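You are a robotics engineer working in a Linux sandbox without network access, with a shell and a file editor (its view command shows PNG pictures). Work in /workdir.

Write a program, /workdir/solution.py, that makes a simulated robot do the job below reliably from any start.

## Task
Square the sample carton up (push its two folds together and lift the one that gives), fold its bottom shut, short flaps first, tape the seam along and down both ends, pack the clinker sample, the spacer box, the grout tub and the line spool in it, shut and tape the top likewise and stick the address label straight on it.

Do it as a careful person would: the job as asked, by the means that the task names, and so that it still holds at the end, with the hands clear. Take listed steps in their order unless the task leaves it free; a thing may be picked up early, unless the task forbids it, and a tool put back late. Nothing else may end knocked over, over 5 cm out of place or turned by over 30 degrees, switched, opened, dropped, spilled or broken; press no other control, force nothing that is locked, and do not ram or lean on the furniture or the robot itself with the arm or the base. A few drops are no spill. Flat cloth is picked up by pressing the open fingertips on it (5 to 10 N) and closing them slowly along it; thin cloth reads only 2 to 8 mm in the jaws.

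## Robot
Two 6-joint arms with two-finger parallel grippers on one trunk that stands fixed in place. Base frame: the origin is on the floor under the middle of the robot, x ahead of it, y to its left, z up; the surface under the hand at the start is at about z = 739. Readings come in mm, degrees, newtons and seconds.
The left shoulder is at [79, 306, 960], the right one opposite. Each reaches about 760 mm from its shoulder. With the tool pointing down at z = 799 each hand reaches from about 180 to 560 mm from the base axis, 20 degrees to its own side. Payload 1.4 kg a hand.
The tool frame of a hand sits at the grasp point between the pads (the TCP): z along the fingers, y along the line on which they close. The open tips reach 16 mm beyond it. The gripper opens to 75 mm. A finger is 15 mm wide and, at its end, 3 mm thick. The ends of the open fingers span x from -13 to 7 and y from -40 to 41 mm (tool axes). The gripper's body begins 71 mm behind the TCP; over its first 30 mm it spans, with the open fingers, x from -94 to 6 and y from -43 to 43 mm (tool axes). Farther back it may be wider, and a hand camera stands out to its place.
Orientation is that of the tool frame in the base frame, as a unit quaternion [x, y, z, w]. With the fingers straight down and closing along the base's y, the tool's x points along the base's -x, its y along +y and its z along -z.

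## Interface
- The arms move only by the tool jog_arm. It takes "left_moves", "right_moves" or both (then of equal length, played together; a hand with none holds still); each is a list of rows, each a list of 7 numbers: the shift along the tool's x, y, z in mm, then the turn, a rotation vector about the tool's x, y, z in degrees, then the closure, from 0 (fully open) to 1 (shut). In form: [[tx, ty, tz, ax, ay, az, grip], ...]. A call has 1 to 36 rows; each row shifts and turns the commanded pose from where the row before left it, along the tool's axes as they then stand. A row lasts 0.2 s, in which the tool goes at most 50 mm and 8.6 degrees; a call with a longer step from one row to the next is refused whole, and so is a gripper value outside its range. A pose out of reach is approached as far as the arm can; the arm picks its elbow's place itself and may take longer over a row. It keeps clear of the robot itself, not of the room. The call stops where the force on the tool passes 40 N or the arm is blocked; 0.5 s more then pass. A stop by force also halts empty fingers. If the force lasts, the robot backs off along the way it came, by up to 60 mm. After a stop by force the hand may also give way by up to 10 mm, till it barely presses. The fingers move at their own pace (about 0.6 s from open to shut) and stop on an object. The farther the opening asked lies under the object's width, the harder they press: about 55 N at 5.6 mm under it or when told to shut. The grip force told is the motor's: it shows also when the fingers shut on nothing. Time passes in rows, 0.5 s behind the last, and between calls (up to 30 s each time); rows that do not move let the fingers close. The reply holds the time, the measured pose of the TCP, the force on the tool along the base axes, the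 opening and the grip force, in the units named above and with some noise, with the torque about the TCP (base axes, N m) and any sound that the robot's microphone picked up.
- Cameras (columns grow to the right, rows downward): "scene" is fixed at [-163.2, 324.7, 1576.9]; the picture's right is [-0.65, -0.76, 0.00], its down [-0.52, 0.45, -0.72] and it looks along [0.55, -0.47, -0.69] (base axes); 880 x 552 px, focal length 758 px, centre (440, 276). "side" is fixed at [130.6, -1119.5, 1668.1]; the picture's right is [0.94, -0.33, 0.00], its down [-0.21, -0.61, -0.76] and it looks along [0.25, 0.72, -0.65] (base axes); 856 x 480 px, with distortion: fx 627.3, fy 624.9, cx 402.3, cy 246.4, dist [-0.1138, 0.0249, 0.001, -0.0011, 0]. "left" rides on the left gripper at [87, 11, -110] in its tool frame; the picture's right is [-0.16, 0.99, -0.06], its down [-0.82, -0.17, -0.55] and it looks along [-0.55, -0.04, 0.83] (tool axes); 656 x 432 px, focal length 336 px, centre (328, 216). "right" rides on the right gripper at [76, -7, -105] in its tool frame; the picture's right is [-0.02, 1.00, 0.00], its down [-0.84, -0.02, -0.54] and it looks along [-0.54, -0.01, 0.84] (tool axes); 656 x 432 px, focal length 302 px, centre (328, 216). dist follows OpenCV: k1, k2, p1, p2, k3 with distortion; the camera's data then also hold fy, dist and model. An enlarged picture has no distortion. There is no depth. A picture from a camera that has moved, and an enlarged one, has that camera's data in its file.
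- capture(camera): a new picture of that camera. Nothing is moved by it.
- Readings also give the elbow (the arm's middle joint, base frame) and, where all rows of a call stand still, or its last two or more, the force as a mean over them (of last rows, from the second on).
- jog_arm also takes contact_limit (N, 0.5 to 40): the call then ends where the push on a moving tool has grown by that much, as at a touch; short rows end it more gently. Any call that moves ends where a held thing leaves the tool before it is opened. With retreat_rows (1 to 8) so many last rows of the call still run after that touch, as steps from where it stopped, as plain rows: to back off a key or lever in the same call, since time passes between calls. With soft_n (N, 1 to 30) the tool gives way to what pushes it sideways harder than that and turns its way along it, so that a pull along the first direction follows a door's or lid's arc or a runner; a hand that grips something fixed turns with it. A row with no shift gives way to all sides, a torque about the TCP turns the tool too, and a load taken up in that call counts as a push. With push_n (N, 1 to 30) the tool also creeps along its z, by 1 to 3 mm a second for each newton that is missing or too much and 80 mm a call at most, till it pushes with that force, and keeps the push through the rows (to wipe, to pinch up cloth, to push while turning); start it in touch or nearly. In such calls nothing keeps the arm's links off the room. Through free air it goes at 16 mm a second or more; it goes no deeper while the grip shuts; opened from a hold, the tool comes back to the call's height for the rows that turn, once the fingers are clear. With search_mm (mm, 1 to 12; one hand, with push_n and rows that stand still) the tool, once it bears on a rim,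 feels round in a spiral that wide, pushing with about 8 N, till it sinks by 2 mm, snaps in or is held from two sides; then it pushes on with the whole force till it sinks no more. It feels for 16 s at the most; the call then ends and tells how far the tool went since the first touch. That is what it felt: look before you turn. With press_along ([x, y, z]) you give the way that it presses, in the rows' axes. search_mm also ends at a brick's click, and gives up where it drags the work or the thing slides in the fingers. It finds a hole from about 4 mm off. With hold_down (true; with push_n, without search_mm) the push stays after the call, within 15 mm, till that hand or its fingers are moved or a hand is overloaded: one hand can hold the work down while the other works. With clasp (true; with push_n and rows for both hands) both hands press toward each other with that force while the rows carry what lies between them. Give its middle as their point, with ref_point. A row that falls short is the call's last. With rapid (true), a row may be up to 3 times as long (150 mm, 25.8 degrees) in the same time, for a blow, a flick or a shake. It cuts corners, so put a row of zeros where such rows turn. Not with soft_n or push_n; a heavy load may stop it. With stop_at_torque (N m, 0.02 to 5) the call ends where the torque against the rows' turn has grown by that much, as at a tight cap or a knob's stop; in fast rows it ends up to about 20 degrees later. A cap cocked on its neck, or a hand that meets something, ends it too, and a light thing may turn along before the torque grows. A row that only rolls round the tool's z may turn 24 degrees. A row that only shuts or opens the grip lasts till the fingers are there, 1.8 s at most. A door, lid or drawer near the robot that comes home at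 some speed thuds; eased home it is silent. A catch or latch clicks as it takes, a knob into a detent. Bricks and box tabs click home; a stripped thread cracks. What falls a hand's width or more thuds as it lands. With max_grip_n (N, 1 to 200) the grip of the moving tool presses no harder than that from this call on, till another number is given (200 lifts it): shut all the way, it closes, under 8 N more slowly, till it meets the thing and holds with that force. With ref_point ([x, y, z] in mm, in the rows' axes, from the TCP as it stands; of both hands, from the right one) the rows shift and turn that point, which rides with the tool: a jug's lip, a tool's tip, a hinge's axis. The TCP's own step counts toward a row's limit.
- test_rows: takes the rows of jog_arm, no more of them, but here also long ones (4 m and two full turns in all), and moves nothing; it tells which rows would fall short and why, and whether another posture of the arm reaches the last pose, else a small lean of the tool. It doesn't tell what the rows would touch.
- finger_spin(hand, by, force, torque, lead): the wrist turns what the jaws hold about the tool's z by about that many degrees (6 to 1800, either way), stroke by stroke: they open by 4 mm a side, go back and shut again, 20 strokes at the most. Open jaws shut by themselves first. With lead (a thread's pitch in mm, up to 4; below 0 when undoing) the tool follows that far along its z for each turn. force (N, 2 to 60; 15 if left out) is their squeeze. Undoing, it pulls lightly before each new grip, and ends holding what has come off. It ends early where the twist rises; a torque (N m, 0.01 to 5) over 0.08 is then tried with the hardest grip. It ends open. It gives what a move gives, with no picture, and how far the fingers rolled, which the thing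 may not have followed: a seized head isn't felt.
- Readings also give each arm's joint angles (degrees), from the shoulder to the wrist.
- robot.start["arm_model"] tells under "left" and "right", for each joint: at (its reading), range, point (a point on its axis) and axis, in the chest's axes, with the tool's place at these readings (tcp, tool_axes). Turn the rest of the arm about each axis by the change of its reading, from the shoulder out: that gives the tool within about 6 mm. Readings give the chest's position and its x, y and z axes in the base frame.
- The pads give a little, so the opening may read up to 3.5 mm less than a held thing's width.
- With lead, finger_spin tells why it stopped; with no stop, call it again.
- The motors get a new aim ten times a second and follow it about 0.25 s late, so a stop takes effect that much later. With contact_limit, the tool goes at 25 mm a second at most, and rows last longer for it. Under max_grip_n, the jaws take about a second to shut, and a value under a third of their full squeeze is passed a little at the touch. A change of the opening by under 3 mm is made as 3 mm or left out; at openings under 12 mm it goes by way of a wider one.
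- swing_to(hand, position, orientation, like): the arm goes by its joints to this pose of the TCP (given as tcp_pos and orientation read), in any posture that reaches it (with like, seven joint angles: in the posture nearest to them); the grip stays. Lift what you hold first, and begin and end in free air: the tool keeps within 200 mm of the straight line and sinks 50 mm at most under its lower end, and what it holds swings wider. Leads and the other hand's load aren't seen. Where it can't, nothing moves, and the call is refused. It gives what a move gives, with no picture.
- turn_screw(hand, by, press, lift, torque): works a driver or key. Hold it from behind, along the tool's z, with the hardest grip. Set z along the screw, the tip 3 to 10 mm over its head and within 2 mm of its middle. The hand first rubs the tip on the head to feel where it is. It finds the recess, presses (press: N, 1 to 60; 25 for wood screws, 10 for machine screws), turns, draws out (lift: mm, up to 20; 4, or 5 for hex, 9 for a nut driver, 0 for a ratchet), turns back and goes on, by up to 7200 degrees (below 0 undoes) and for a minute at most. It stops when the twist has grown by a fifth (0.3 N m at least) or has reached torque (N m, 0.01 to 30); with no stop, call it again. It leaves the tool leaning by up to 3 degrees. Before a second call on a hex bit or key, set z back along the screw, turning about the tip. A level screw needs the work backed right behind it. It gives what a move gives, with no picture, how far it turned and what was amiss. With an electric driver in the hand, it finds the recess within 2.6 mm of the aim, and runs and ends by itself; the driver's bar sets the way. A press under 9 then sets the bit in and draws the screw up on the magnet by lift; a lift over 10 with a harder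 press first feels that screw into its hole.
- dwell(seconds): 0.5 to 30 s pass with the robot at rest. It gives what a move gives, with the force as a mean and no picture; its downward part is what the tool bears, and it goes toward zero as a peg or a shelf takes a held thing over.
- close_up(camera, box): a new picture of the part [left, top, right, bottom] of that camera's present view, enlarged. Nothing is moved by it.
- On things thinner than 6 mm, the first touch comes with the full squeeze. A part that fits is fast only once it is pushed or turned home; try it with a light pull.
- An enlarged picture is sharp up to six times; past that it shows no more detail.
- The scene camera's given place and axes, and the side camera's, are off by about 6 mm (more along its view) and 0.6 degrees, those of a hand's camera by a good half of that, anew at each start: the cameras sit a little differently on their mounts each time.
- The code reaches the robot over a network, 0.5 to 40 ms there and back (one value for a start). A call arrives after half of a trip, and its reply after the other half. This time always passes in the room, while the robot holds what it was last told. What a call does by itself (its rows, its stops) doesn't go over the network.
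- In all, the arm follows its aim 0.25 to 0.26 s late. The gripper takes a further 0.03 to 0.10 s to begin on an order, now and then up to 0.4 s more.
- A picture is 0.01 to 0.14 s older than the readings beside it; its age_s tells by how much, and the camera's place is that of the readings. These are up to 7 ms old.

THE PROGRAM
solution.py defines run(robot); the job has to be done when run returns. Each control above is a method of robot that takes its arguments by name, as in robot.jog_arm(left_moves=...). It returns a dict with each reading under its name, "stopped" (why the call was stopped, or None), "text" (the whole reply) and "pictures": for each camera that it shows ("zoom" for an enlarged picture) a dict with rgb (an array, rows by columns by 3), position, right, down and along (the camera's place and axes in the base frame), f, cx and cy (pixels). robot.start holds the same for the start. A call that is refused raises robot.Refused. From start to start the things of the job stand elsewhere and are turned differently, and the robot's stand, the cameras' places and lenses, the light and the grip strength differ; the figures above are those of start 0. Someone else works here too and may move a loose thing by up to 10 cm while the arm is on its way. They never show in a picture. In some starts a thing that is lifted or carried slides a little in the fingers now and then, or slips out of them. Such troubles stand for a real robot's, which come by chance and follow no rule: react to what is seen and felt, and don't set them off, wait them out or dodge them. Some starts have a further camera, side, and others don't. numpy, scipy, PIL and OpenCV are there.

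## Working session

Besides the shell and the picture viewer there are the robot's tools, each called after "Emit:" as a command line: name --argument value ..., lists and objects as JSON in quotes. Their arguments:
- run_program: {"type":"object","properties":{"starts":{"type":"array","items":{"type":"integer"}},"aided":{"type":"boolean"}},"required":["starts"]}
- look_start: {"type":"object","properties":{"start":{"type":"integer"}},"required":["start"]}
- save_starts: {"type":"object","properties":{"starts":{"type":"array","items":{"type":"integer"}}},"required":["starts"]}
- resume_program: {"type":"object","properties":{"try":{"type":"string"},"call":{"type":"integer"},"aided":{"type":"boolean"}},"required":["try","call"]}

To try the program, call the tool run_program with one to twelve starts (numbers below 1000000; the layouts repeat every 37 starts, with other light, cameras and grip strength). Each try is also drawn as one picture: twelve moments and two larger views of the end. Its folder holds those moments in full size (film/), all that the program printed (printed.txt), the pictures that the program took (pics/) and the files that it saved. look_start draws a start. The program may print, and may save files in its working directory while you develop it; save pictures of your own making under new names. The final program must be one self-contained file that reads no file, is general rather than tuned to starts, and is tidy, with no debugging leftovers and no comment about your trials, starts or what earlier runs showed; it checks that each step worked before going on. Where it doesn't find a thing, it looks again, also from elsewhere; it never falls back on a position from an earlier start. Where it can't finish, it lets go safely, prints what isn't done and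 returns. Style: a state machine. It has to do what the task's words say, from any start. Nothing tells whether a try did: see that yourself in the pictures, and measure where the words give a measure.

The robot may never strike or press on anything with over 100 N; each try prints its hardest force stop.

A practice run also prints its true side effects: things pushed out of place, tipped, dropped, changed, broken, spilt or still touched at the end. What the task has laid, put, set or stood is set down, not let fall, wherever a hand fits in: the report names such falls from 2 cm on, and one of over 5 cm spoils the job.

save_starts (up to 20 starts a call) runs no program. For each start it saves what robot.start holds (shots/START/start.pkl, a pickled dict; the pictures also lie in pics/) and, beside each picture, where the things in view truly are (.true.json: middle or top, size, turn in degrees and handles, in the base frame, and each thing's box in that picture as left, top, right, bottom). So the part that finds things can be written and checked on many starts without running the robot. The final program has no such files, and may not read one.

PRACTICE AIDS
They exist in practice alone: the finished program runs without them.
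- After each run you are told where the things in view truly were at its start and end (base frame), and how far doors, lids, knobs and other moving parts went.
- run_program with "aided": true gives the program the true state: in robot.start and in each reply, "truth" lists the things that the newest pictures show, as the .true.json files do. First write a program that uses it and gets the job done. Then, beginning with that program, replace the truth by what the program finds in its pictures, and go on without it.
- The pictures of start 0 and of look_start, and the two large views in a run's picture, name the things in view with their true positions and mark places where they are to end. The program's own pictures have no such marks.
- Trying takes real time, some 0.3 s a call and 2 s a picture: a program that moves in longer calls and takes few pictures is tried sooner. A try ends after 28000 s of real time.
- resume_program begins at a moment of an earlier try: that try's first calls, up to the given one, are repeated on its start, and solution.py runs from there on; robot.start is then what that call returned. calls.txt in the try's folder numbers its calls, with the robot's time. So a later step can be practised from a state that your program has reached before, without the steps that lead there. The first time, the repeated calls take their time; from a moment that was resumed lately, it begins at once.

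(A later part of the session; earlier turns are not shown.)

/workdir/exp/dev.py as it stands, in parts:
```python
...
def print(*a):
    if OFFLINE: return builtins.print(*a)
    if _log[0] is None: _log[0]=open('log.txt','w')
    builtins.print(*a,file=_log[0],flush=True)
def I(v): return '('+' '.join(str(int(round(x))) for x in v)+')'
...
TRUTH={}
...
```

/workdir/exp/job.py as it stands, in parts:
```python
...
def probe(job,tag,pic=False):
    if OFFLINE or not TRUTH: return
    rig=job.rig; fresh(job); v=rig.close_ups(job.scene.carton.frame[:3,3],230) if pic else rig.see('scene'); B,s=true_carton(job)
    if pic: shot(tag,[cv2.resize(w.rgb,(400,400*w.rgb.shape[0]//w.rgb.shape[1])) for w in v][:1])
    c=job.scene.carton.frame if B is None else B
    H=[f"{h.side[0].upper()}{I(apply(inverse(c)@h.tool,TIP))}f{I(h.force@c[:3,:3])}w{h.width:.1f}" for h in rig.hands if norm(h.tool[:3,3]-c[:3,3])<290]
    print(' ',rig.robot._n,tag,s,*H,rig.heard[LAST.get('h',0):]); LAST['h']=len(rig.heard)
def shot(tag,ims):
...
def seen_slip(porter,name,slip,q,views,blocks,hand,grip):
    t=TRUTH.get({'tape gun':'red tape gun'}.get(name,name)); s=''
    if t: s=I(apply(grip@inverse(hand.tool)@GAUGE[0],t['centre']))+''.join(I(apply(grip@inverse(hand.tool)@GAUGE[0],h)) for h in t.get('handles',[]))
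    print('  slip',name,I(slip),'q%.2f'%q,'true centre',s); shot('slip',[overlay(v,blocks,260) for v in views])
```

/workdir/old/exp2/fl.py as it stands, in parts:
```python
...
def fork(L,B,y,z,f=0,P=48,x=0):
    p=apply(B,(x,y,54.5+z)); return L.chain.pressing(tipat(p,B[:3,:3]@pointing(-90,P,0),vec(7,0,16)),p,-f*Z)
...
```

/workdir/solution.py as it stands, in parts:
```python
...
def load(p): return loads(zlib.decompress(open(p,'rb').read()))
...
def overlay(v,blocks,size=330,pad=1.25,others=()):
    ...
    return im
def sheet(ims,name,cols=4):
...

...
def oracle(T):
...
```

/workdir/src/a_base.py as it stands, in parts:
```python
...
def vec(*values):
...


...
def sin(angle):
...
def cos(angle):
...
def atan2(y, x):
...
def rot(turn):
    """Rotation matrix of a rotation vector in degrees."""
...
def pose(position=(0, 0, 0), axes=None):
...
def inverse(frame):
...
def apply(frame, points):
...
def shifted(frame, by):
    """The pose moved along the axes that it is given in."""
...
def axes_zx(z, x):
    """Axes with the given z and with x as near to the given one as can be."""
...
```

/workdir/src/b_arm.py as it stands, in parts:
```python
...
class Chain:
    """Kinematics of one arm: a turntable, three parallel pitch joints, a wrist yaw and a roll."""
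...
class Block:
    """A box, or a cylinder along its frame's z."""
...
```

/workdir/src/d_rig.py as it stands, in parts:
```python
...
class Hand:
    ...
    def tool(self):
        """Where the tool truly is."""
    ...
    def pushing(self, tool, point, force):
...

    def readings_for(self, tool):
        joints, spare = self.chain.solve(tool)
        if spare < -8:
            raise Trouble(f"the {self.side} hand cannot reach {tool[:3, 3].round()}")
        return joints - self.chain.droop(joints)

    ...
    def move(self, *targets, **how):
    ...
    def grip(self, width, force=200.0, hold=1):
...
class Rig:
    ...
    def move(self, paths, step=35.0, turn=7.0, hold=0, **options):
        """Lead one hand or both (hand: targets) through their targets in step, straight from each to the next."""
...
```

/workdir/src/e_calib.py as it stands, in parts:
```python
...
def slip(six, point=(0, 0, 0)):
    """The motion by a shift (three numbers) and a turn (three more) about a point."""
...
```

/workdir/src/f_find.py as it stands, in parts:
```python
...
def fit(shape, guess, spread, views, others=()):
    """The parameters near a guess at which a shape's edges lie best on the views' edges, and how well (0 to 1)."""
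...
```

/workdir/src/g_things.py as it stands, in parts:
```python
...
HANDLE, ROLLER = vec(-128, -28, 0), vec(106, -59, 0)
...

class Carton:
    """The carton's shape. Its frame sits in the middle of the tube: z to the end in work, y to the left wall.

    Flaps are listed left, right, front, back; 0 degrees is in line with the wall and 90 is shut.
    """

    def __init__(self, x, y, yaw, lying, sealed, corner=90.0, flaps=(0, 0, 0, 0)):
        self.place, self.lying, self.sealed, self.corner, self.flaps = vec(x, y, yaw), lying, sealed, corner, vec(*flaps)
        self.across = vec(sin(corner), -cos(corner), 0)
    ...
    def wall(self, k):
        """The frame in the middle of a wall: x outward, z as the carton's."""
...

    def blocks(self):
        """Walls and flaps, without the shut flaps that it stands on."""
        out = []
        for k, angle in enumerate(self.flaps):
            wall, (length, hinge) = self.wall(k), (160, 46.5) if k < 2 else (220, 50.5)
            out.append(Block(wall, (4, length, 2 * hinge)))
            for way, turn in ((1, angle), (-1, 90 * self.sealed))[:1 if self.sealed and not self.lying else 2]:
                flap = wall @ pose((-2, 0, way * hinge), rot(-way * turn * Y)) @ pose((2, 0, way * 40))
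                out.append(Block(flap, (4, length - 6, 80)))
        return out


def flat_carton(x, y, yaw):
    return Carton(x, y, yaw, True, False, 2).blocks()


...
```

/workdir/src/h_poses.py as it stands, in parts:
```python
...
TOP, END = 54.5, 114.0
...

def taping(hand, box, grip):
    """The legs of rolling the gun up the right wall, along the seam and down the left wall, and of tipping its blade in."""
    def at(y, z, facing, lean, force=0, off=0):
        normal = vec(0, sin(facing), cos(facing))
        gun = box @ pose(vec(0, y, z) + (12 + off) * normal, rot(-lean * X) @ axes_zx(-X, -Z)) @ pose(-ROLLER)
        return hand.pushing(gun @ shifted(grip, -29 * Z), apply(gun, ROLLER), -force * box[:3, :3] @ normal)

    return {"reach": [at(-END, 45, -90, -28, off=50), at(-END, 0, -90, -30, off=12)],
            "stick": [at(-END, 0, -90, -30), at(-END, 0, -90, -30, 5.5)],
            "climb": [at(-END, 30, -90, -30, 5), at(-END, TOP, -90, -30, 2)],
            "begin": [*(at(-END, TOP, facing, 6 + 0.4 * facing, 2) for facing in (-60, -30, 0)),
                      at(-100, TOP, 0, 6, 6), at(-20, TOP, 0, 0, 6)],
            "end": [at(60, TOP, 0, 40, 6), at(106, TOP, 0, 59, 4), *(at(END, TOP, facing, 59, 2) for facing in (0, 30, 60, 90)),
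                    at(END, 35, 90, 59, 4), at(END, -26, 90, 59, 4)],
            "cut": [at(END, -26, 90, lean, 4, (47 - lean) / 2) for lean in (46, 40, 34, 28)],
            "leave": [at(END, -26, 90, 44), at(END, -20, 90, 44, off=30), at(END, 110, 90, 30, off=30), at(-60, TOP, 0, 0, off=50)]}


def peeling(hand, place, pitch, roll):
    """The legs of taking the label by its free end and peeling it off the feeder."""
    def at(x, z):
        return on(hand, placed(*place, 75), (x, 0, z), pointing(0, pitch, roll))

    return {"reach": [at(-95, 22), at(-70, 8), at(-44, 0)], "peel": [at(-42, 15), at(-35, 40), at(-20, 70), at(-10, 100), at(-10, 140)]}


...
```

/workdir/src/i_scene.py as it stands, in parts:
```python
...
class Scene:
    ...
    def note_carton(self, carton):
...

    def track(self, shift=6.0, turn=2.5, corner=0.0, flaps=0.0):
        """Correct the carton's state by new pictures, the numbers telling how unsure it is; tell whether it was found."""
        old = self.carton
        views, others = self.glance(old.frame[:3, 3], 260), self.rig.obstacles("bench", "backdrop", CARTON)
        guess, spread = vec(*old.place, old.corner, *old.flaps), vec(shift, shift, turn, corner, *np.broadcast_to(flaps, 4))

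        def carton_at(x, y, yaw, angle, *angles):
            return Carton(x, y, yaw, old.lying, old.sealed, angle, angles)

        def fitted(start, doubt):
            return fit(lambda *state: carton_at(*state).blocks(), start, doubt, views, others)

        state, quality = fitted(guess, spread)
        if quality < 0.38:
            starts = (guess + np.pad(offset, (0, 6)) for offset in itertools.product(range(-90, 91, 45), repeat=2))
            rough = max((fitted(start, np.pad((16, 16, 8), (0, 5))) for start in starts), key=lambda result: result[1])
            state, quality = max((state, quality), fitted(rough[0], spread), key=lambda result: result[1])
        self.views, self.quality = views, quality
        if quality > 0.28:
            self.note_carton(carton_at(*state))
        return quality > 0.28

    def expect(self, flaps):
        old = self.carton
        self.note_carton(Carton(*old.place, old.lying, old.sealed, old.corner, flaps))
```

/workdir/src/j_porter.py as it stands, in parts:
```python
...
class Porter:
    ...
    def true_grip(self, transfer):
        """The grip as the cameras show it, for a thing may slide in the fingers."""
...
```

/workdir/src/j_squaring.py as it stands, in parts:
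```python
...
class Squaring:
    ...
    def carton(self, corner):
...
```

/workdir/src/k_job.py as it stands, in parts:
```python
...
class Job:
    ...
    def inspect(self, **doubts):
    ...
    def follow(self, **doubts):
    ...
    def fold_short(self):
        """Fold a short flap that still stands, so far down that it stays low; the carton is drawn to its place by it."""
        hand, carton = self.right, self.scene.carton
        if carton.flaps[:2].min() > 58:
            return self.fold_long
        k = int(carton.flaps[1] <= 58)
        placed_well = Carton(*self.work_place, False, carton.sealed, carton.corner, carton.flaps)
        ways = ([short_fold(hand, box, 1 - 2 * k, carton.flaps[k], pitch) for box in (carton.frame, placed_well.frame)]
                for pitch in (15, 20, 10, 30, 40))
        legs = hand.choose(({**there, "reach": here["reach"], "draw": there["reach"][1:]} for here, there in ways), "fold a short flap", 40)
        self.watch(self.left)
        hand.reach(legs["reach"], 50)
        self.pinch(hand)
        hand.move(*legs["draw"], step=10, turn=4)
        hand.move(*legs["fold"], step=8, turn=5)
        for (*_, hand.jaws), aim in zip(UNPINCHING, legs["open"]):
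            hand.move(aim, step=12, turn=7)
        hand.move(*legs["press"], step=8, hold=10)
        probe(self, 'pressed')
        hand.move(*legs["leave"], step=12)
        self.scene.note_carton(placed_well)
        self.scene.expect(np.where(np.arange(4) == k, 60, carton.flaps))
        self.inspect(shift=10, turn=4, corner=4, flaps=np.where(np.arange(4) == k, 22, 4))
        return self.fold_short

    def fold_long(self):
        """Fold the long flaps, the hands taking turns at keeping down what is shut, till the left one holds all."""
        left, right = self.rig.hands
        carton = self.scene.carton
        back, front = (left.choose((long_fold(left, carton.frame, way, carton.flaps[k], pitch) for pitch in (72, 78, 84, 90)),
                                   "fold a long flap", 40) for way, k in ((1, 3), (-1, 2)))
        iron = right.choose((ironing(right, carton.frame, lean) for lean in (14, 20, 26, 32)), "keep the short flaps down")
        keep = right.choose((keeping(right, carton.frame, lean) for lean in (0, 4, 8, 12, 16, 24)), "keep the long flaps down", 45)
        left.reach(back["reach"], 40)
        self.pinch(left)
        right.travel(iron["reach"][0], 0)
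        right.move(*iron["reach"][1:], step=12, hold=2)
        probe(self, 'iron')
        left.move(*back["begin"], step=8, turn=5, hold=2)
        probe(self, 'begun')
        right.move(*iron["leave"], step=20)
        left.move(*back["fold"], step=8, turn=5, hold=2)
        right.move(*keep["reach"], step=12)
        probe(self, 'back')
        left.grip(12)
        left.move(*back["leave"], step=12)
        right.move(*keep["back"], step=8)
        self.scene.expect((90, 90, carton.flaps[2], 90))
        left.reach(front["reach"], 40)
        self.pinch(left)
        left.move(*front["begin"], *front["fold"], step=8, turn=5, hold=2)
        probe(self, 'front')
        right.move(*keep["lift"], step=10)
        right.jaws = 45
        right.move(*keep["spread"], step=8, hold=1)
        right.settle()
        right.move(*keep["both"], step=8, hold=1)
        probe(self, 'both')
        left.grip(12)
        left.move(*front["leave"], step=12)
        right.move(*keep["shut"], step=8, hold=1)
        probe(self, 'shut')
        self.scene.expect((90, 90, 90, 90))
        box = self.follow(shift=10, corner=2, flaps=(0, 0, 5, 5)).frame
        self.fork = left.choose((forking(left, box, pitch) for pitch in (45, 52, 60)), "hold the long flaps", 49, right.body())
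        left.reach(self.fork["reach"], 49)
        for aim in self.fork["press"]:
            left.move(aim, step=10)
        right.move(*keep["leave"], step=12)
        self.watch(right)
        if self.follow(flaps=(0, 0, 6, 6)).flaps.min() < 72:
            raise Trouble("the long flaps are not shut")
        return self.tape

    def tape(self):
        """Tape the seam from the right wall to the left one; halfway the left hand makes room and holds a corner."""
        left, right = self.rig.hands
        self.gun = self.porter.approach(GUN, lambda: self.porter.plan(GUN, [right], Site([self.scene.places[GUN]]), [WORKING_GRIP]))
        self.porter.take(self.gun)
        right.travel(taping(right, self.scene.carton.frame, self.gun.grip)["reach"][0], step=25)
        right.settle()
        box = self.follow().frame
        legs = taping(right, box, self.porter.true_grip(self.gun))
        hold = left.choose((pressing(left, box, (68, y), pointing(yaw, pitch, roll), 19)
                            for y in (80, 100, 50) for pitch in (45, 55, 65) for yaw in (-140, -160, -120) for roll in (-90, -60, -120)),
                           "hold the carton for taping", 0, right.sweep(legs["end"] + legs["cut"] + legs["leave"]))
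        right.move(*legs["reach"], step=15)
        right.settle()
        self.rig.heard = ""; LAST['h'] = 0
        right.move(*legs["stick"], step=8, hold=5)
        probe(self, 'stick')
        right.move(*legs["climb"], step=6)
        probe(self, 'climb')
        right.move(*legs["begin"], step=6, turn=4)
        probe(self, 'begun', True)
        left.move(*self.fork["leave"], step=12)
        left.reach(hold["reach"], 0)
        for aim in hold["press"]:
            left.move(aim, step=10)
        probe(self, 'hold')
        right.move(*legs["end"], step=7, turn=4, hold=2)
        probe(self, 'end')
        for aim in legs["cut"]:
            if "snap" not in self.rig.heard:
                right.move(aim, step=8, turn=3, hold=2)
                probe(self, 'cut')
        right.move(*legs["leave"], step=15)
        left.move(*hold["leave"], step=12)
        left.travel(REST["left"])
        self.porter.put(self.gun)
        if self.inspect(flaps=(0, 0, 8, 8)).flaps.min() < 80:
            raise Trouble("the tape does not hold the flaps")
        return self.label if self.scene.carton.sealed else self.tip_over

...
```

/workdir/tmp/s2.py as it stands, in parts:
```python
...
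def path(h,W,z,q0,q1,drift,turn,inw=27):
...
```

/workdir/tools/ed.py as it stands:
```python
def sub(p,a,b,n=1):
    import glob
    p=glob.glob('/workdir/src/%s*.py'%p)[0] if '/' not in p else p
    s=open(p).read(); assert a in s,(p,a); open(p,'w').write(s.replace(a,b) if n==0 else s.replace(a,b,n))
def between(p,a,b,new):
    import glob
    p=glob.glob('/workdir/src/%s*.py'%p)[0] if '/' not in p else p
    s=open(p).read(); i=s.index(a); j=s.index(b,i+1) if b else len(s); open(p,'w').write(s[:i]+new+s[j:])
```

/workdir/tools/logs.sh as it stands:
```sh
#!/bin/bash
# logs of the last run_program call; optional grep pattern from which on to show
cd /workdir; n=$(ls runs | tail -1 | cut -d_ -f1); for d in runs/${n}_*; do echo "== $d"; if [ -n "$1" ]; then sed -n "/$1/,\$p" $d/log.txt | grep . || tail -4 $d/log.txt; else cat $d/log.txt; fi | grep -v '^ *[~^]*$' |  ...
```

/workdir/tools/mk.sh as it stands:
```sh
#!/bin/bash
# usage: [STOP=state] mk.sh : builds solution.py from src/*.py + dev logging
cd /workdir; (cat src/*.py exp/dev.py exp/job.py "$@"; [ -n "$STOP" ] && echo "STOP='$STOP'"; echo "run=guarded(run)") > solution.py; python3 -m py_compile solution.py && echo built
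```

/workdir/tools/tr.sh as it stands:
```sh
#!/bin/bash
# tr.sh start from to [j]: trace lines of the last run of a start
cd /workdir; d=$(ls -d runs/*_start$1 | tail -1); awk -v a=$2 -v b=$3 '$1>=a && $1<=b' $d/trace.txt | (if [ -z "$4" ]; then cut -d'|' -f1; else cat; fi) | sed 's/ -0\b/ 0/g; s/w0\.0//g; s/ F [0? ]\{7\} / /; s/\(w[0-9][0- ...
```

View /workdir/tmp/m.jpg

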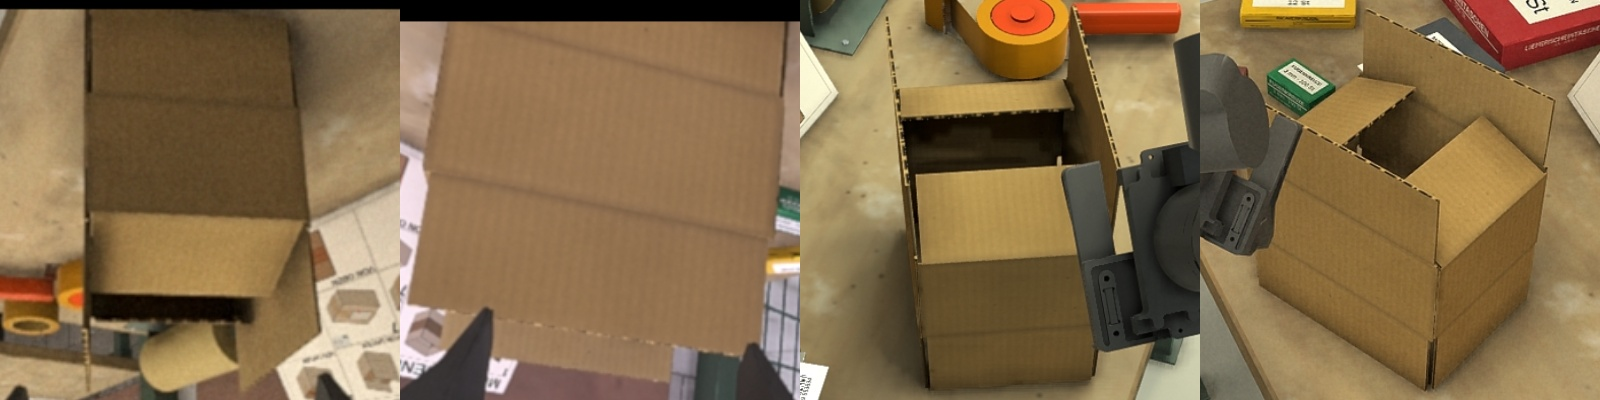

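```bash
cd /workdir && cat > tmp/e.py <<'E'
exec(open('tools/ed.py').read())
between('g_','    def blocks(self):','def flat_carton','''    def flap(self, k, angle, end=1):
        length, hinge = (154, 46.5) if k < 2 else (214, 50.5)
        return Block(self.wall(k) @ pose((-2, 0, end * hinge), rot(-end * angle * Y)) @ pose((2, 0, end * 40)), (4, length, 80))

    def blocks(self):
        """The flaps in work, the walls, and the other flaps unless it stands on them shut."""
        return ([self.flap(k, angle) for k, angle in enumerate(self.flaps)]
                + [Block(self.wall(k), (4, 160, 93) if k < 2 else (4, 220, 101)) for k in range(4)]
                + [self.flap(k, 90 * self.sealed, -1) for k in range(4) if self.lying or not self.sealed])


''')
sub('i_','''    def track(self, shift=6.0, turn=2.5, corner=0.0, flaps=0.0):
        """Correct the carton's state by new pictures, the numbers telling how unsure it is; tell whether it was found."""
''','''    def track(self, shift=6.0, turn=2.5, corner=0.0, flaps=0.0, unknown=()):
        """Correct the carton's state by new pictures and tell whether it was found.

        The numbers tell how unsure each part of the state is; unknown flaps may stand at any angle.
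        """
''')
sub('i_','''            self.note_carton(carton_at(*state))
        return quality > 0.28
''','''            self.note_carton(carton_at(*state))
            for k in unknown:
                self.expect({k: self.flap_angle(k, views)})
        return quality > 0.28

    def flap_angle(self, k, views):
        others = self.carton.blocks()
        del others[k]
        fits = (fit(lambda angle: [self.carton.flap(k, angle)], [start], [2], views, others) for start in range(0, 91, 6))
        return max(fits, key=lambda result: result[1])[0][0]
''')
between('i_','    def expect(','','''    def expect(self, angles):
        """Take some flaps (number: angle) to stand otherwise."""
        old = self.carton
        self.note_carton(Carton(*old.place, old.lying, old.sealed, old.corner, [angles.get(*flap) for flap in enumerate(old.flaps)]))
''')
sub('k_','''        self.scene.expect(np.where(np.arange(4) == k, 60, carton.flaps))
        self.inspect(shift=10, turn=4, corner=4, flaps=np.where(np.arange(4) == k, 22, 4))''','''        self.scene.expect({k: 70})
        self.inspect(shift=10, turn=4, corner=4, flaps=3, unknown=[k])''')
sub('k_','self.scene.expect((90, 90, carton.flaps[2], 90))','self.scene.expect({LEFT: 90, RIGHT: 90, BACK: 90})')
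sub('k_','self.scene.expect((90, 90, 90, 90))','self.scene.expect({FRONT: 90})')
sub('k_','for way, k in ((1, 3), (-1, 2))','for way, k in ((1, BACK), (-1, FRONT))')
sub('k_','self.follow(flaps=(0, 0, 6, 6))','self.follow(unknown=(FRONT, BACK))')
sub('k_','self.inspect(flaps=(0, 0, 8, 8))','self.inspect(unknown=(FRONT, BACK))')
sub('k_','self.follow(shift=10, corner=2, flaps=(0, 0, 5, 5))','self.follow(shift=10, corner=2)')
sub('g_','class Carton:','LEFT, RIGHT, FRONT, BACK = range(4)\n\n\nclass Carton:')
sub('d_','    def readings_for(','''    def lag(self, spot, way):
        """How far a spot of the hand stays behind its aim along a way, and the force that would take it there."""
        point = apply(self.aim.tool, spot)
        distance = (point - apply(self.tool, spot)) @ way
        return distance, distance / (1000 * np.radians(self.pushing(self.aim.tool, point, way).give) ** 2 @ Chain.STIFFNESS)

    def readings_for(''')
between('h_','def taping(','def peeling(','''def taping(hand, box, grip, drag=0.0):
    """The legs of rolling the gun up the right wall, along the seam and down the left wall, and of tipping its blade in."""
    def at(y, z, facing, lean, force=0, off=0, pull=drag):
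        normal, ahead = vec(0, sin(facing), cos(facing)), vec(0, cos(facing), -sin(facing))
        gun = box @ pose(vec(0, y, z) + (12 + off) * normal, rot(-lean * X) @ axes_zx(-X, -Z)) @ pose(-ROLLER)
        return hand.pushing(gun @ shifted(grip, -29 * Z), apply(gun, ROLLER), box[:3, :3] @ (pull * (force > 0) * ahead - force * normal))

    return {"reach": [at(-END, 45, -90, -28, off=50), at(-END, 0, -90, -30, off=12)],
            "stick": [at(-END, 0, -90, -30), at(-END, 0, -90, -30, 5.5, pull=0)],
            "begin": [at(-END, 30, -90, -30, 5), *(at(-END, TOP, facing, 6 + 0.4 * facing, 2) for facing in (-90, -60, -30, 0)),
                      at(-100, TOP, 0, 6, 6), at(-20, TOP, 0, 0, 6)],
            "along": [at(60, TOP, 0, 40, 6), at(100, TOP, 0, 59, 5)],
            "edge": [at(END, TOP, 0, 59, 2)],
            "end": [*(at(END, TOP, facing, 59, 2) for facing in (30, 60, 90)), at(END, 35, 90, 59, 4), at(END, -21, 90, 59, 4)],
            "cut": [at(END, -21, 90, lean, 4, (47 - lean) / 2) for lean in (46, 40, 34, 28)],
            "leave": [at(END, -21, 90, 44), at(END, -15, 90, 44, off=30), at(END, 110, 90, 30, off=30), at(-60, TOP, 0, 0, off=50)]}


''')
between('k_','        legs = taping(right, box, self.porter.true_grip','        hold = left.choose','''        grip = self.porter.true_grip(self.gun)
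        roller, drag = apply(inverse(grip), ROLLER + 29 * Z), 2.5
        legs = taping(right, box, grip, drag)
''')
between('k_','''        right.move(*legs["climb"]''','''        left.move(*self.fork["leave"]''','''        right.move(*legs["begin"], step=6, turn=4)
        probe(self, 'begun %s' % I(right.lag(roller, box[:3, 1])))
''')
between('k_','''        probe(self, 'hold')''','''        right.move(*legs["leave"]''','''        right.move(*legs["along"], step=7, turn=4)
        for leg, way in (("edge", box[:3, 1]), ("end", -Z)):
            right.move(*legs[leg], step=7, turn=4, hold=1)
            for _ in range(3):
                distance, force = right.lag(roller, way)
                probe(self, '%s lag %.0f %.1f' % (leg, distance, force))
                if distance < 4:
                    break
                drag = min(drag + force, 8)
                legs = taping(right, box, grip, drag)
                right.move(legs[leg][-1], step=7, turn=4, hold=1)
        for aim in legs["cut"]:
            if "snap" not in self.rig.heard:
                right.move(aim, step=8, turn=3, hold=2)
                probe(self, 'cut')
''')
sub('exp/job.py','''    print(' ',rig.robot._n,tag,s,*H,''','''    if len(rig.right.load) and job.gun:
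        G=inverse(c)@rig.right.tool@inverse(shifted(LAST.get('grip',job.gun.grip),-29*Z)); H=H[:1]+['roller'+I(apply(G,ROLLER)),'lean %.0f'%atan2(-G[1,0],-G[2,0]),'f'+I(rig.right.force@c[:3,:3])]
    if s==LAST.get('s'): s=''
    else: LAST['s']=s
    print(' ',rig.robot._n,tag,s,*H,''')
sub('exp/job.py',"    t=TRUTH.get({'tape gun':'red tape gun'}.get(name,name)); s=''","    t=TRUTH.get({'tape gun':'red tape gun'}.get(name,name)); s=''; LAST['grip']=grip@pose(slip[:3],rot(slip[3:]))")
E
python3 tmp/e.py && tools/mk.sh && timeout 300 python3 tools/dry.py 13 23
```

```text
built
13 n457 36s W1 sq 0/35/0 0/16/-36 R:gun R:gun R:tub [6] R:spo [2] R:sam L:box [2] R:box R:gun R:gun
23 n453 36s W0 sq 0/35/0 0/16/0 R:gun R:gun R:tub [3] R:spo [1] R:sam L:box [1] R:box R:gun R:gun
```

Emit:
run_program --starts '[13,23]' --aided true

```text
start 13: the program ran to its end; ended at 698 s after 547 calls; force stops 0; side effects: none; picture: runs/073_start13/film.png
truly, at the start (base frame, mm): sample carton middle [433.0, -211.0, 735.0], turned -91.0 degrees; clinker sample middle [396.0, 40.0, 746.0], turned 93.0 degrees; sample carton inside top [388.0, -210.0, 817.0], turned -91.0 degrees; spacer box middle [555.0, 14.0, 752.0], turned 4.0 degrees; grout tub middle [470.0, 186.0, 751.0], turned -150.0 degrees; line spool middle [346.0, 216.0, 753.0], turned -103.0 degrees; address label middle [588.0, 133.0, 809.0], turned -103.0 degrees; sample carton left bottom flap middle [346.0, -179.0, 742.0], turned to 0.0 degrees (shut 90.0, open 0.0); sample carton front bottom flap middle [341.0, -209.0, 735.0], turned to 0.0 degrees (shut 90.0, open 0.0); sample carton left wall middle [433.0, -181.0, 742.0], turned to 2.0 degrees (shut 90.0, open 0.0); sample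 carton back bottom flap middle [338.0, -369.0, 745.0], turned to 0.0 degrees (shut 90.0, open 0.0); sample carton back wall middle [429.0, -371.0, 745.0], turned to 178.0 degrees (shut 90.0, open 0.0); sample carton right bottom flap middle [341.0, -399.0, 738.0], turned to -0.0 degrees (shut 90.0, open 0.0); sample carton left top flap middle [521.0, -183.0, 742.0], turned to 0.0 degrees (shut 90.0, open 0.0); sample carton right wall middle [428.0, -402.0, 738.0], turned to 2.0 degrees (shut 90.0, open 0.0); sample carton front top flap middle [524.0, -213.0, 735.0], turned to 0.0 degrees (shut 90.0, open 0.0)
truly, at the end (base frame, mm): sample carton middle [405.0, -250.0, 865.0], turned -61.0 degrees; clinker sample middle [396.0, 40.0, 746.0], turned 93.0 degrees; sample carton inside top [476.0, -211.0, 910.0], turned -61.0 degrees; spacer box middle [555.0, 14.0, 752.0], turned 4.0 degrees; grout tub middle [470.0, 186.0, 751.0], turned -150.0 degrees; line spool middle [346.0, 216.0, 753.0], turned -103.0 degrees; address label middle [588.0, 133.0, 809.0], turned -103.0 degrees; sample carton front bottom flap middle [440.0, -231.0, 916.0], turned to 90.2 degrees (shut 90.0, open 0.0); sample carton right bottom flap middle [508.0, -271.0, 912.0], turned to 90.0 degrees (shut 90.0, open 0.0); sample carton left bottom flap middle [442.0, -145.0, 912.0], turned to 90.0 degrees (shut 90.0, open 0.0); sample carton right wall middle [529.0, -306.0, 865.0], turned to 92.3 degrees (shut 90.0, open 0.0); sample carton back bottom flap middle [509.0, -186.0, 916.0], turned to 90.3 degrees (shut 90.0, open 0.0); sample carton front top flap middle [405.0, -250.0, 774.0], turned to 1.4 degrees (shut 90.0, open 0.0); sample carton left wall middle [421.0, -110.0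, 865.0], turned to 92.3 degrees (shut 90.0, open 0.0); sample carton right top flap middle [529.0, -306.0, 778.0], turned to -0.0 degrees (shut 90.0, open 0.0); sample carton back wall middle [545.0, -166.0, 865.0], turned to 87.7 degrees (shut 90.0, open 0.0)
truly, parts that move: sample carton left bottom flap turns from 90 (shut) to 0 (open) degrees: 0 at the start, 0 to 124.7 on the way, 90 at the end; sample carton front bottom flap turns from 90 (shut) to 0 (open) degrees: 0 at the start, -1.1 to 90.3 on the way, 90.2 at the end; sample carton left wall turns from 90 (shut) to 0 (open) degrees: 2 at the start, 2 to 135 on the way, 92.3 at the end; sample carton back bottom flap turns from 90 (shut) to 0 (open) degrees: 0 at the start, -9.7 to 90.3 on the way, 90.3 at the end; sample carton back wall turns from 90 (shut) to 0 (open) degrees: 178 at the start, 45 to 178 on the way, 87.7 at the end; sample carton right bottom flap turns from 90 (shut) to 0 (open) degrees: -0 at the start, -0.6 to 125.8 on the way, 90 at the end; sample carton left top flap turns from 90 (shut) to 0 (open) degrees: 0 at the start, 0 to 0 on the way, 0 at the end; sample carton right wall turns from 90 (shut) to 0 (open) degrees: 2 at the start, 2 to 135 on the way, 92.3 at the end

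start 23: the program ran to its end; ended at 234 s after 186 calls; force stops 0; side effects: none; picture: runs/073_start23/film.png
truly, at the start (base frame, mm): sample carton middle [434.0, -96.0, 751.0], turned -84.0 degrees; clinker sample middle [366.0, 97.0, 761.0], turned 67.0 degrees; sample carton inside top [390.0, -100.0, 832.0], turned -84.0 degrees; spacer box middle [455.0, 182.0, 767.0], turned -148.0 degrees; grout tub middle [386.0, 288.0, 767.0], turned 45.0 degrees; line spool middle [625.0, 12.0, 767.0], turned -45.0 degrees; address label middle [585.0, 139.0, 824.0], turned -85.0 degrees; sample carton left bottom flap middle [344.0, -75.0, 757.0], turned to 0.0 degrees (shut 90.0, open 0.0); sample carton front bottom flap middle [343.0, -105.0, 751.0], turned to 0.0 degrees (shut 90.0, open 0.0); sample carton left wall middle [431.0, -66.0, 757.0], turned to 2.0 degrees (shut 90.0, open 0.0); sample carton back bottom flap middle [359.0, -264.0, 760.0], turned to 0.0 degrees (shut 90.0, open 0.0); sample carton left top flap middle [518.0, -58.0, 757.0], turned to 0.0 degrees (shut 90.0, open 0.0); sample carton back wall middle [450.0, -255.0, 760.0], turned to 178.0 degrees (shut 90.0, open 0.0); sample carton front top flap middle [525.0, -87.0, 751.0], turned to 0.0 degrees (shut 90.0, open 0.0); sample carton right bottom flap middle [366.0, -294.0, 753.0], turned to -0.0 degrees (shut 90.0, open 0.0); sample carton right wall middle [453.0, -285.0, 753.0], turned to 2.0 degrees (shut 90.0, open 0.0)
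truly, at the end (base frame, mm): sample carton middle [436.0, 14.0, 795.0], turned -87.0 degrees; clinker sample middle [366.0, 97.0, 761.0], turned 67.0 degrees; sample carton inside top [393.0, -21.0, 870.0], turned -87.0 degrees; spacer box middle [455.0, 182.0, 767.0], turned -148.0 degrees; grout tub middle [386.0, 288.0, 767.0], turned 45.0 degrees; line spool middle [625.0, 12.0, 767.0], turned -45.0 degrees; address label middle [585.0, 139.0, 824.0], turned -85.0 degrees; sample carton back bottom flap middle [353.0, -152.0, 804.0], turned to 0.1 degrees (shut 90.0, open 0.0); sample carton left bottom flap middle [348.0, 30.0, 846.0], turned to 0.0 degrees (shut 90.0, open 0.0); sample carton back wall middle [444.0, -147.0, 804.0], turned to 154.3 degrees (shut 90.0, open 0.0); sample carton right bottom flap middle [357.0, -171.0, 754.0], turned to 0.6 degrees (shut 90.0, open 0.0); sample carton front bottom flap middle [345.0, 10.0, 795.0], turned to -0.1 degrees (shut 90.0, open 0.0); sample carton right wall middle [445.0, -167.0, 753.0], turned to 25.7 degrees (shut 90.0, open 0.0); sample carton left wall middle [435.0, 34.0, 846.0], turned to 25.7 degrees (shut 90.0, open 0.0); sample carton back top flap middle [535.0, -143.0, 804.0], turned to 0.1 degrees (shut 90.0, open 0.0); sample carton right top flap middle [532.0, -163.0, 753.0], turned to 0.0 degrees (shut 90.0, open 0.0)
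truly, parts that move: sample carton left bottom flap turns from 90 (shut) to 0 (open) degrees: 0 at the start, 0 to 0 on the way, 0 at the end; sample carton front bottom flap turns from 90 (shut) to 0 (open) degrees: 0 at the start, -0.1 to 0 on the way, -0.1 at the end; sample carton left wall turns from 90 (shut) to 0 (open) degrees: 2 at the start, 2 to 84.6 on the way, 25.7 at the end; sample carton back bottom flap turns from 90 (shut) to 0 (open) degrees: 0 at the start, 0 to 0.1 on the way, 0.1 at the end; sample carton left top flap turns from 90 (shut) to 0 (open) degrees: 0 at the start, 0 to 0 on the way, -0 at the end; sample carton back wall turns from 90 (shut) to 0 (open) degrees: 178 at the start, 95.4 to 178 on the way, 154.3 at the end; sample carton front top flap turns from 90 (shut) to 0 (open) degrees: 0 at the start, 0 to 0 on the way, 0 at the end; sample carton right bottom flap turns from 90 (shut) to 0 (open) degrees: -0 at the start, -0 to 0.6 on the way, 0.6 at the end
```

```bash
cd /workdir && tools/logs.sh TAPE
```

```text
== runs/073_start13
431 TAPE
  436 find tape gun (428 -551 21) q0.67 err (2 2 -1)
  458 track (473 -213 28) W93 (90 90 90 90) q0.47 | true d(-2 0 1)(0 0 0) W92 F 90 90 90 90
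  slip tape gun (-4 0 3 0 0 0) q0.52 true centre (-32 -8 33)(-126 -26 34)
  469 stick d(-2 0 1)(0 0 0) W92 F 90 90 90 90 L(1 62 49)f(0 3 21)w48.6 roller(0 -121 0) lean -31 f(1 -6 -4) 
  474 begun (-27 -2)  L(0 62 50)f(-1 3 20)w48.6 roller(-6 7 64) lean -4 f(2 -1 3) rip, riprip, rip, rip
  495 edge lag -26 -2.8 d(-1 0 1)(0 0 0) W92 F 90 90 90 90 L(73 95 51)f(-1 0 20) roller(9 140 48) lean 54 f(-2 -3 -4) rip, rip, rip, rip
  498 end lag -10 -1.8  L(73 95 51)f(0 0 19) roller(-9 120 -32) lean 59 f(0 2 -4) 
  501 cut  L(73 95 51)f(-1 0 19) roller(-10 119 -32) lean 47 f(1 4 -4) 
  504 cut  L(73 95 51)f(0 0 19) roller(-6 124 -27) lean 42 f(0 5 -3) 
  507 cut  L(73 95 51)f(0 0 18) roller(-3 130 -24) lean 36 f(0 5 -3) 
  510 cut  L(73 95 52)f(0 0 19) roller(3 136 -16) lean 29 f(0 6 -1) 
  546 track (472 -212 28) W93 (90 90 46 90) q0.47 | true d(-1 -1 1)(0 0 0) W92 F 90 90 90 90
  TROUBLE the tape does not hold the flaps
  548 trouble d(-1 -1 1)(0 0 0) W92 F 90 90 90 90 snap
  File "solution.py", line 2155, in <lambda>
    old=getattr(cls,name); new=functools.wraps(old)(lambda *a,**k:f(old,*a,**k)); setattr(cls,name,new)
  File "solution.py", line 2177, in _
    try: out=old(self)
  File "solution.py", line 1970, in tape
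    raise Trouble("the tape does not hold the flaps")
<run_path>.Trouble: the tape does not hold the flaps
== runs/073_start23
  File "solution.py", line 1675, in follow
    raise Trouble("the carton is not as expected")
<run_path>.Trouble: the carton is not as expected
```

```bash
cd /workdir && tools/logs.sh SQUARE | sed -n '/start23/,$p' | head -8; tools/tr.sh 23 140 180 | cut -c1-170; grep -n -i -B12 -A6 'snap\|cut' old/exp*/e19.py | cut -c1-220 | head -50; grep -h -i -B3 -A2 snap runs/04[34]*/log.txt | cut -c1-250
```

```text
== runs/073_start23
119 SQUARE
  162 span -3.6 d(50 27 -1)(0 0 0) W42 L(-56 169 2)f(7 6 1) R(52 -167 1)f(2 -3 3) 
  173 over d(-33 31 -10)(-3 -1 -24) W26 F 0 1 0 0 R(56 -2 12)f(0 0 0) 
  185 track (415 -90 5) W85 (0 0 0 0) q0.18 | true d(-33 31 -10)(-3 -1 -24) W26 F 0 1 0 0
  TROUBLE the carton is not as expected
  187 trouble  
  File "solution.py", line 1799, in square
140 settle<square R(2 -200 0)e(0 1 0)f(-1 0 0) d(-1 0 -1)(0 0 0) W2  
142 square<_run_code L(-8 200 0)e(-1 1 0)f(3 1 0) R(2 -186 -1)e(1 -1 -1)f(-2 -2 -2) d(-1 5 -1)(0 0 0) W2  
144 square<_run_code L(-7 197 3)e(0 -2 3)f(5 7 2) R(5 -180 0)e(1 4 0)f(-1 -7 -2) d(1 8 -1)(0 0 0) W2  
146 square<_run_code L(-6 195 2)e(1 -3 2)f(6 12 2) R(7 -177 1)e(1 7 1)f(0 -11 1) d(2 8 -1)(0 0 0) W4  
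148 square<_run_code L(-5 194 3)e(1 -5 2)f(6 15 1) R(10 -175 2)e(1 8 2)f(0 -16 2) d(3 8 -1)(0 0 0) W5  
150 square<_run_code L(-4 193 2)e(2 -6 2)f(7 21 1) R(15 -173 2)e(2 10 1)f(1 -21 -1) d(6 8 0)(0 0 0) W6  
152 square<_run_code L(-6 194 0)e(1 -4 0)f(7 17 2) R(17 -174 2)e(-4 8 2)f(1 -16 2) d(7 8 0)(-1 0 0) W8  
154 square<_run_code L(-5 194 0)e(1 -4 0)f(4 13 0) R(30 -173 4)e(-4 6 4)f(1 -12 2) d(14 9 1)(-1 0 0) W12  
156 square<_run_code L(-6 196 0)e(0 -3 0)f(5 8 0) R(52 -169 4)e(-4 4 3)f(1 -7 3) d(25 13 1)(-1 0 0) W20  
158 square<_run_code L(-6 196 1)e(0 -2 1)f(4 8 -1) R(77 -158 2)e(-4 2 2)f(3 -8 0) d(37 18 0)(-1 0 0) W30  
160 square<_run_code L(-6 196 0)e(0 -2 0)f(7 6 1) R(102 -140 1)e(-5 0 1)f(2 -3 3) d(50 27 -1)(0 0 0) W42  
163 square<_run_code L(-7 198 0)e(0 -1 0)f(3 2 1) R(154 -48 -1)e(-1 -7 0)f(6 -4 2) d(77 74 -1)(0 0 -1) W82  
165 square<_run_code L(-11 150 4)e(-7 8 3)f(-2 0 -1) d(33 11 -1)(1 0 -16) W85  
167 travel<square L(109 511 105)e(-1 1 0)f(1 -1 -2) d(-33 31 -10)(-3 -1 -24) W26 F 0 1 0 0  
169 square<_run_code R(17 7 3)e(-13 -3 3)f(0 0 0) d(-33 31 -10)(-3 -1 -24) W26 F 0 1 0 0  
171 square<_run_code R(17 7 3)e(-13 -3 3)f(0 0 0) d(-33 31 -10)(-3 -1 -24) W26 F 0 1 0 0  
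174 square<_run_code R(118 -104 1)e(-1 0 1)f(-1 1 1) d(-33 31 -10)(-3 -1 -24) W26 F 0 1 ? 0  
176 travel<watch L(223 256 205)e(-1 1 0)f(0 1 -2)w74 d(-33 31 -10)(-3 -1 -24) W26 F 0 1 ? 0  
178 travel<watch R(220 -123 113)e(0 0 1)f(1 0 0)w75 d(-33 31 -10)(-3 -1 -24) W26 F 0 1 0 0  
180 inspect<square R(219 -123 114)e(-1 0 1)f(1 0 -1)w75 d(-33 31 -10)(-3 -1 -24) W26 F 0 1 0 0  
old/exp/e19.py-1-def run(robot):
old/exp/e19.py-2-    rig=Rig(robot); R=rig.right; L=rig.left; L.grip=.35
old/exp/e19.py:3:    B=box((425,-180.5,866),22,0); snap(rig,'side')
old/exp/e19.py-4-    def g(y,z,lean,fy=0,fz=0,Bx=None):
old/exp/e19.py-5-        Bx=B if Bx is None else Bx
old/exp/e19.py-6-        return gp(R,apply(Bx,(0,y,z)),heading(Bx[:3,0]),lean,Bx[:3,:3]@vec(0,fy,fz))
old/exp/e19.py-7-    def lt(p,f=0,Bx=None,h=-110):
old/exp/e19.py-8-        Bx=B if Bx is None else Bx
old/exp/e19.py-9-        p=apply(Bx,p); return L.chain.pressing(tipat(p,Bx[:3,:3]@pointing(h,45,-90),CT),p,-f*Z)
old/exp/e19.py-10-    def rep(t): frep(rig,B,t+I(apply(inverse(B),roller(R))))
old/exp/e19.py-11-    rig.go(right=g(-20,66.5,0,0,-6),step=6,hold=2)
old/exp/e19.py-12-    rig.go(left=[fork(L,B,60,0,0,45),fork(L,B,120,40,0,45)],step=15); rep('left off')
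old/exp/e19.py-13-    rig.go(left=[lt((105,120,100),h=-90),lt((100,95,35),h=-90)],lg=1,hold=1)
old/exp/e19.py-14-    Bs=[about(apply(B,(0,-20,0)),a*Z)@B for a in range(0,22,3)]
old/exp/e19.py-15-    rig.go(left=[lt((88,95,35),Bx=b,h=-90-4*i) for i,b in enumerate(Bs)],right=[g(-20,66.5,0,0,-3,b) for b in Bs],step=6,hold=2)
old/exp/e19.py:16:    snap(rig,'side'); B=cstate(rig) if not OFFLINE else Bs[-1]
old/exp/e19.py-17-    rig.go(left=[lt((100,95,80),h=-120),lt((68,80,75),h=-140)])
old/exp/e19.py-18-    for f in (3,11,19): rig.go(left=lt((68,80,54.5),f,h=-140),step=10,hold=1)
old/exp/e19.py-19-    rep('hold')
old/exp/e19.py-20-    rig.go(right=[g(-20,66.5,0,0,-6),g(60,66.5,40,0,-6)],step=8,turn=4,hold=1); rep('top')
old/exp/e19.py-21-    rig.go(right=[g(106,66.5,60,0,-4)],step=8,turn=4,hold=2); rep('top'); zoom(rig,'side',B[:3,3]+60*Z,'a',260)
old/exp/e19.py-22-    rig.go(right=[g(114+12*sin(a),54.5+12*cos(a),60,-2*sin(a),-2) for a in (0,30,60,90)],step=5,turn=4,hold=2); rep('edge')
old/exp/e19.py-23-    rig.go(right=[g(126,35,60,-4,-1),g(126,-5,60,-4,-1)],step=6,turn=4,hold=2); rep('down'); zoom(rig,'scene',B[:3,3],'b',200)
old/exp/e19.py-24-    for a in (52,46,40,34):
old/exp/e19.py:25:        rig.go(right=g(126+max(0,47-a)*.5,-5,a,-4,-1),step=8,turn=3,hold=2); rep(f'cut{a}')
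old/exp/e19.py-26-    zoom(rig,'scene',B[:3,3],'c',200)
old/exp/e19.py:27:    rig.go(right=g(160,-10,40),step=8,turn=3,hold=2); snap(rig,'side'); rep('away')
old/exp/e19.py-28-    zoom(rig,'scene',B[:3,3],'d',200); zoom(rig,'side',B[:3,3]+60*Z,'e',160); print(list(truth(rig)))
--
old/exp2/e19.py-1-def run(robot):
old/exp2/e19.py-2-    rig=Rig(robot); R=rig.right; L=rig.left; L.grip=.35
old/exp2/e19.py:3:    B=box((425,-180.5,866),22,0); snap(rig,'side')
old/exp2/e19.py-4-    def g(y,z,lean,fy=0,fz=0,Bx=None):
old/exp2/e19.py-5-        Bx=B if Bx is None else Bx
old/exp2/e19.py-6-        return gp(R,apply(Bx,(0,y,z)),heading(Bx[:3,0]),lean,Bx[:3,:3]@vec(0,fy,fz))
old/exp2/e19.py-7-    def lt(p,f=0,Bx=None,h=-110):
old/exp2/e19.py-8-        Bx=B if Bx is None else Bx
old/exp2/e19.py-9-        p=apply(Bx,p); return L.chain.pressing(tipat(p,Bx[:3,:3]@pointing(h,45,-90),CT),p,-f*Z)
old/exp2/e19.py-10-    def rep(t): frep(rig,B,t+I(apply(inverse(B),roller(R))))
old/exp2/e19.py-11-    rig.go(right=g(-20,66.5,0,0,-6),step=6,hold=2)
old/exp2/e19.py-12-    rig.go(left=[fork(L,B,60,0,0,45),fork(L,B,120,40,0,45)],step=15); rep('left off')
old/exp2/e19.py-13-    rig.go(left=[lt((105,120,100),h=-90),lt((100,95,35),h=-90)],lg=1,hold=1)
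old/exp2/e19.py-14-    Bs=[about(apply(B,(0,-20,0)),a*Z)@B for a in range(0,22,3)]
old/exp2/e19.py-15-    rig.go(left=[lt((88,95,35),Bx=b,h=-90-4*i) for i,b in enumerate(Bs)],right=[g(-20,66.5,0,0,-3,b) for b in Bs],step=6,hold=2)
old/exp2/e19.py:16:    snap(rig,'side'); B=cstate(rig) if not OFFLINE else Bs[-1]
old/exp2/e19.py-17-    rig.go(left=[lt((100,95,80),h=-120),lt((68,80,75),h=-140)])
old/exp2/e19.py-18-    for f in (3,11,19): rig.go(left=lt((68,80,54.5),f,h=-140),step=10,hold=1)
old/exp2/e19.py-19-    rep('hold')
old/exp2/e19.py-20-    rig.go(right=[g(-20,66.5,0,0,-6),g(60,66.5,40,0,-6)],step=8,turn=4,hold=1); rep('top')
old/exp2/e19.py-21-    rig.go(right=[g(106,66.5,60,0,-4)],step=8,turn=4,hold=2); rep('top'); zoom(rig,'side',B[:3,3]+60*Z,'a',260)
287 cut52(-3 121 -5) W 88 flaps 90.0 90.0 90.0 90.0 lF(-1 2 19) w0 rF(0 3 -4) w22 d (0 0 0) (0 0 1)
289 cut46(-4 121 -4) W 88 flaps 90.0 90.0 90.0 90.0 lF(-1 1 19) w0 rF(1 3 -4) w22 d (0 0 0) (0 0 1)
291 cut40(-5 120 -4) W 88 flaps 90.0 90.0 90.0 90.0 lF(-1 1 19) w0 rF(1 4 -4) w22 d (0 0 0) (0 0 1)
   >> heard snap
293 cut34(-2 122 0) W 88 flaps 90.0 90.0 90.0 90.0 lF(-1 1 18) w0 rF(0 3 -3) w22 d (0 0 0) (0 0 1)
297 away(1 159 -9) W 88 flaps 90.0 90.0 90.0 90.0 lF(-1 2 19) w0 rF(-1 -1 -4) w22 d (0 0 0) (0 0 1)
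```

```bash
cd /workdir && cat > tools/pv.py <<'E'
# pv.py START [index=-1] [size]: views of a saved track without overlay -> tmp/m.jpg
import sys,glob; sys.path[:0]=['/workdir']
from solution import *
r=sorted(glob.glob('runs/*_start'+sys.argv[1]) if '_' not in sys.argv[1] else ['runs/'+sys.argv[1]])[-1]; d=load(sorted(glob.glob(r+'/p*.pkl'))[int((sys.argv+[-1])[2])]); s=int((sys.argv+[400]*2)[3])
sheet([overlay(v,d['carton'].blocks(),s,1.05,[Block(v.frame,(9,9,9))]) for v in d['views'] if len(sys.argv)<5 or v.camera in sys.argv[4:]],'tmp/m.jpg',len(sys.argv[4:]) or len(d['views']))
E
python3 tools/pv.py 13 -1 450 left scene side
```

```text
(no output)
```

View /workdir/tmp/m.jpg

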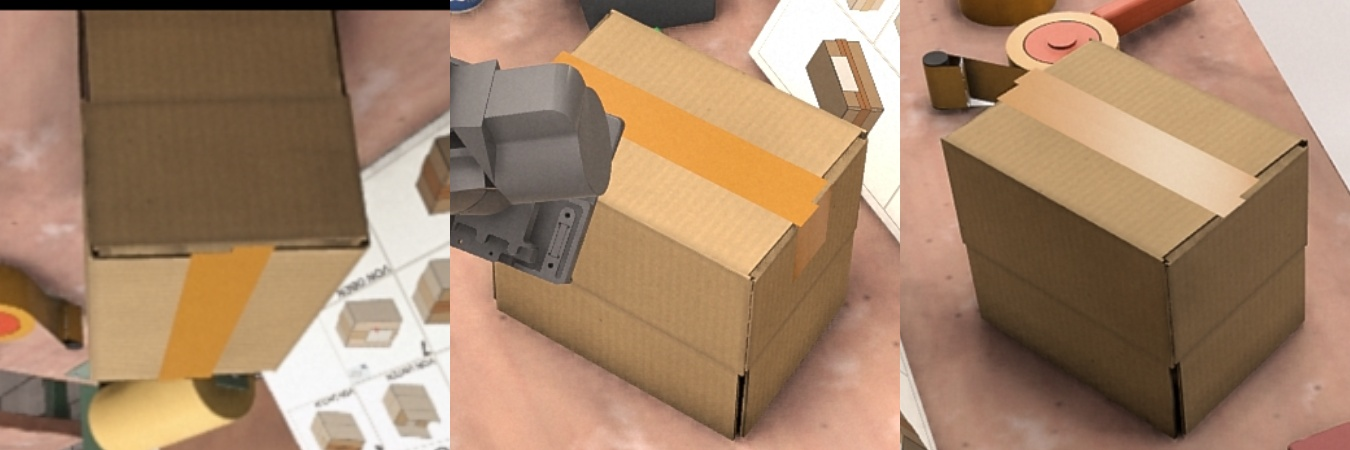

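```bash
cd /workdir
cat > tmp/q.py <<'E'
import sys; sys.path[:0]=['/workdir']
from solution import *
import glob,time
for f in sorted(glob.glob('runs/071_start2/p*.pkl'))[-3:]+sorted(glob.glob('runs/073_start13/p*.pkl'))[2:]:
    d=load(f); c=d['carton']; V=d['views']; t0=time.time(); out=[]
    F=oracle(d['truth'])[2]; T=[F.get(w+' bottom',90) for w in ('left','right','front','back')]
    c=Carton(*c.place,False,False,c.corner,T)
    for k in range(4):
        if k<2 and T[2]>50: continue
        o=c.blocks(); del o[k]
        r=[fit(lambda a:[c.flap(k,a)],[s],[2],V,o) for s in range(0,91,6)]
        good=max(q for a,q in r if abs(a[0]-T[k])<7); bad=max((q,a[0]) for a,q in r if abs(a[0]-T[k])>12)
        out.append('%d:%.2f/%.2f@%d'%(T[k],good,*bad))
    print(f[-11:],*out,'%.1fs'%(time.time()-t0))
E
python3 tmp/q.py
```

```text
rt2/p02.pkl 0:0.41/0.32@40 0:0.58/0.28@68 0:0.44/0.31@90 0:0.41/0.34@90 1.3s
rt2/p03.pkl 0:0.46/0.31@41 68:0.53/0.43@51 0:0.47/0.31@13 -1:0.44/0.32@91 1.3s
rt2/p04.pkl 69:0.50/0.35@0 68:0.49/0.42@51 0:0.45/0.32@89 -1:0.46/0.30@90 1.3s
t13/p04.pkl 0:0.58/0.24@54 70:0.39/0.22@6 0:0.48/0.26@91 -1:0.49/0.30@91 1.3s
t13/p05.pkl 69:0.49/0.32@47 69:0.44/0.29@54 0:0.48/0.33@94 -1:0.47/0.19@90 1.4s
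t13/p06.pkl 90:0.41/0.34@45 78:0.41/0.43@46 0.6s
t13/p07.pkl 90:0.44/0.36@12 90:0.50/0.32@72 0.7s
t13/p08.pkl 90:0.36/0.17@24 90:0.52/0.37@72 0.6s
t13/p10.pkl 90:0.30/0.34@46 90:0.39/0.33@71 0.8s
```

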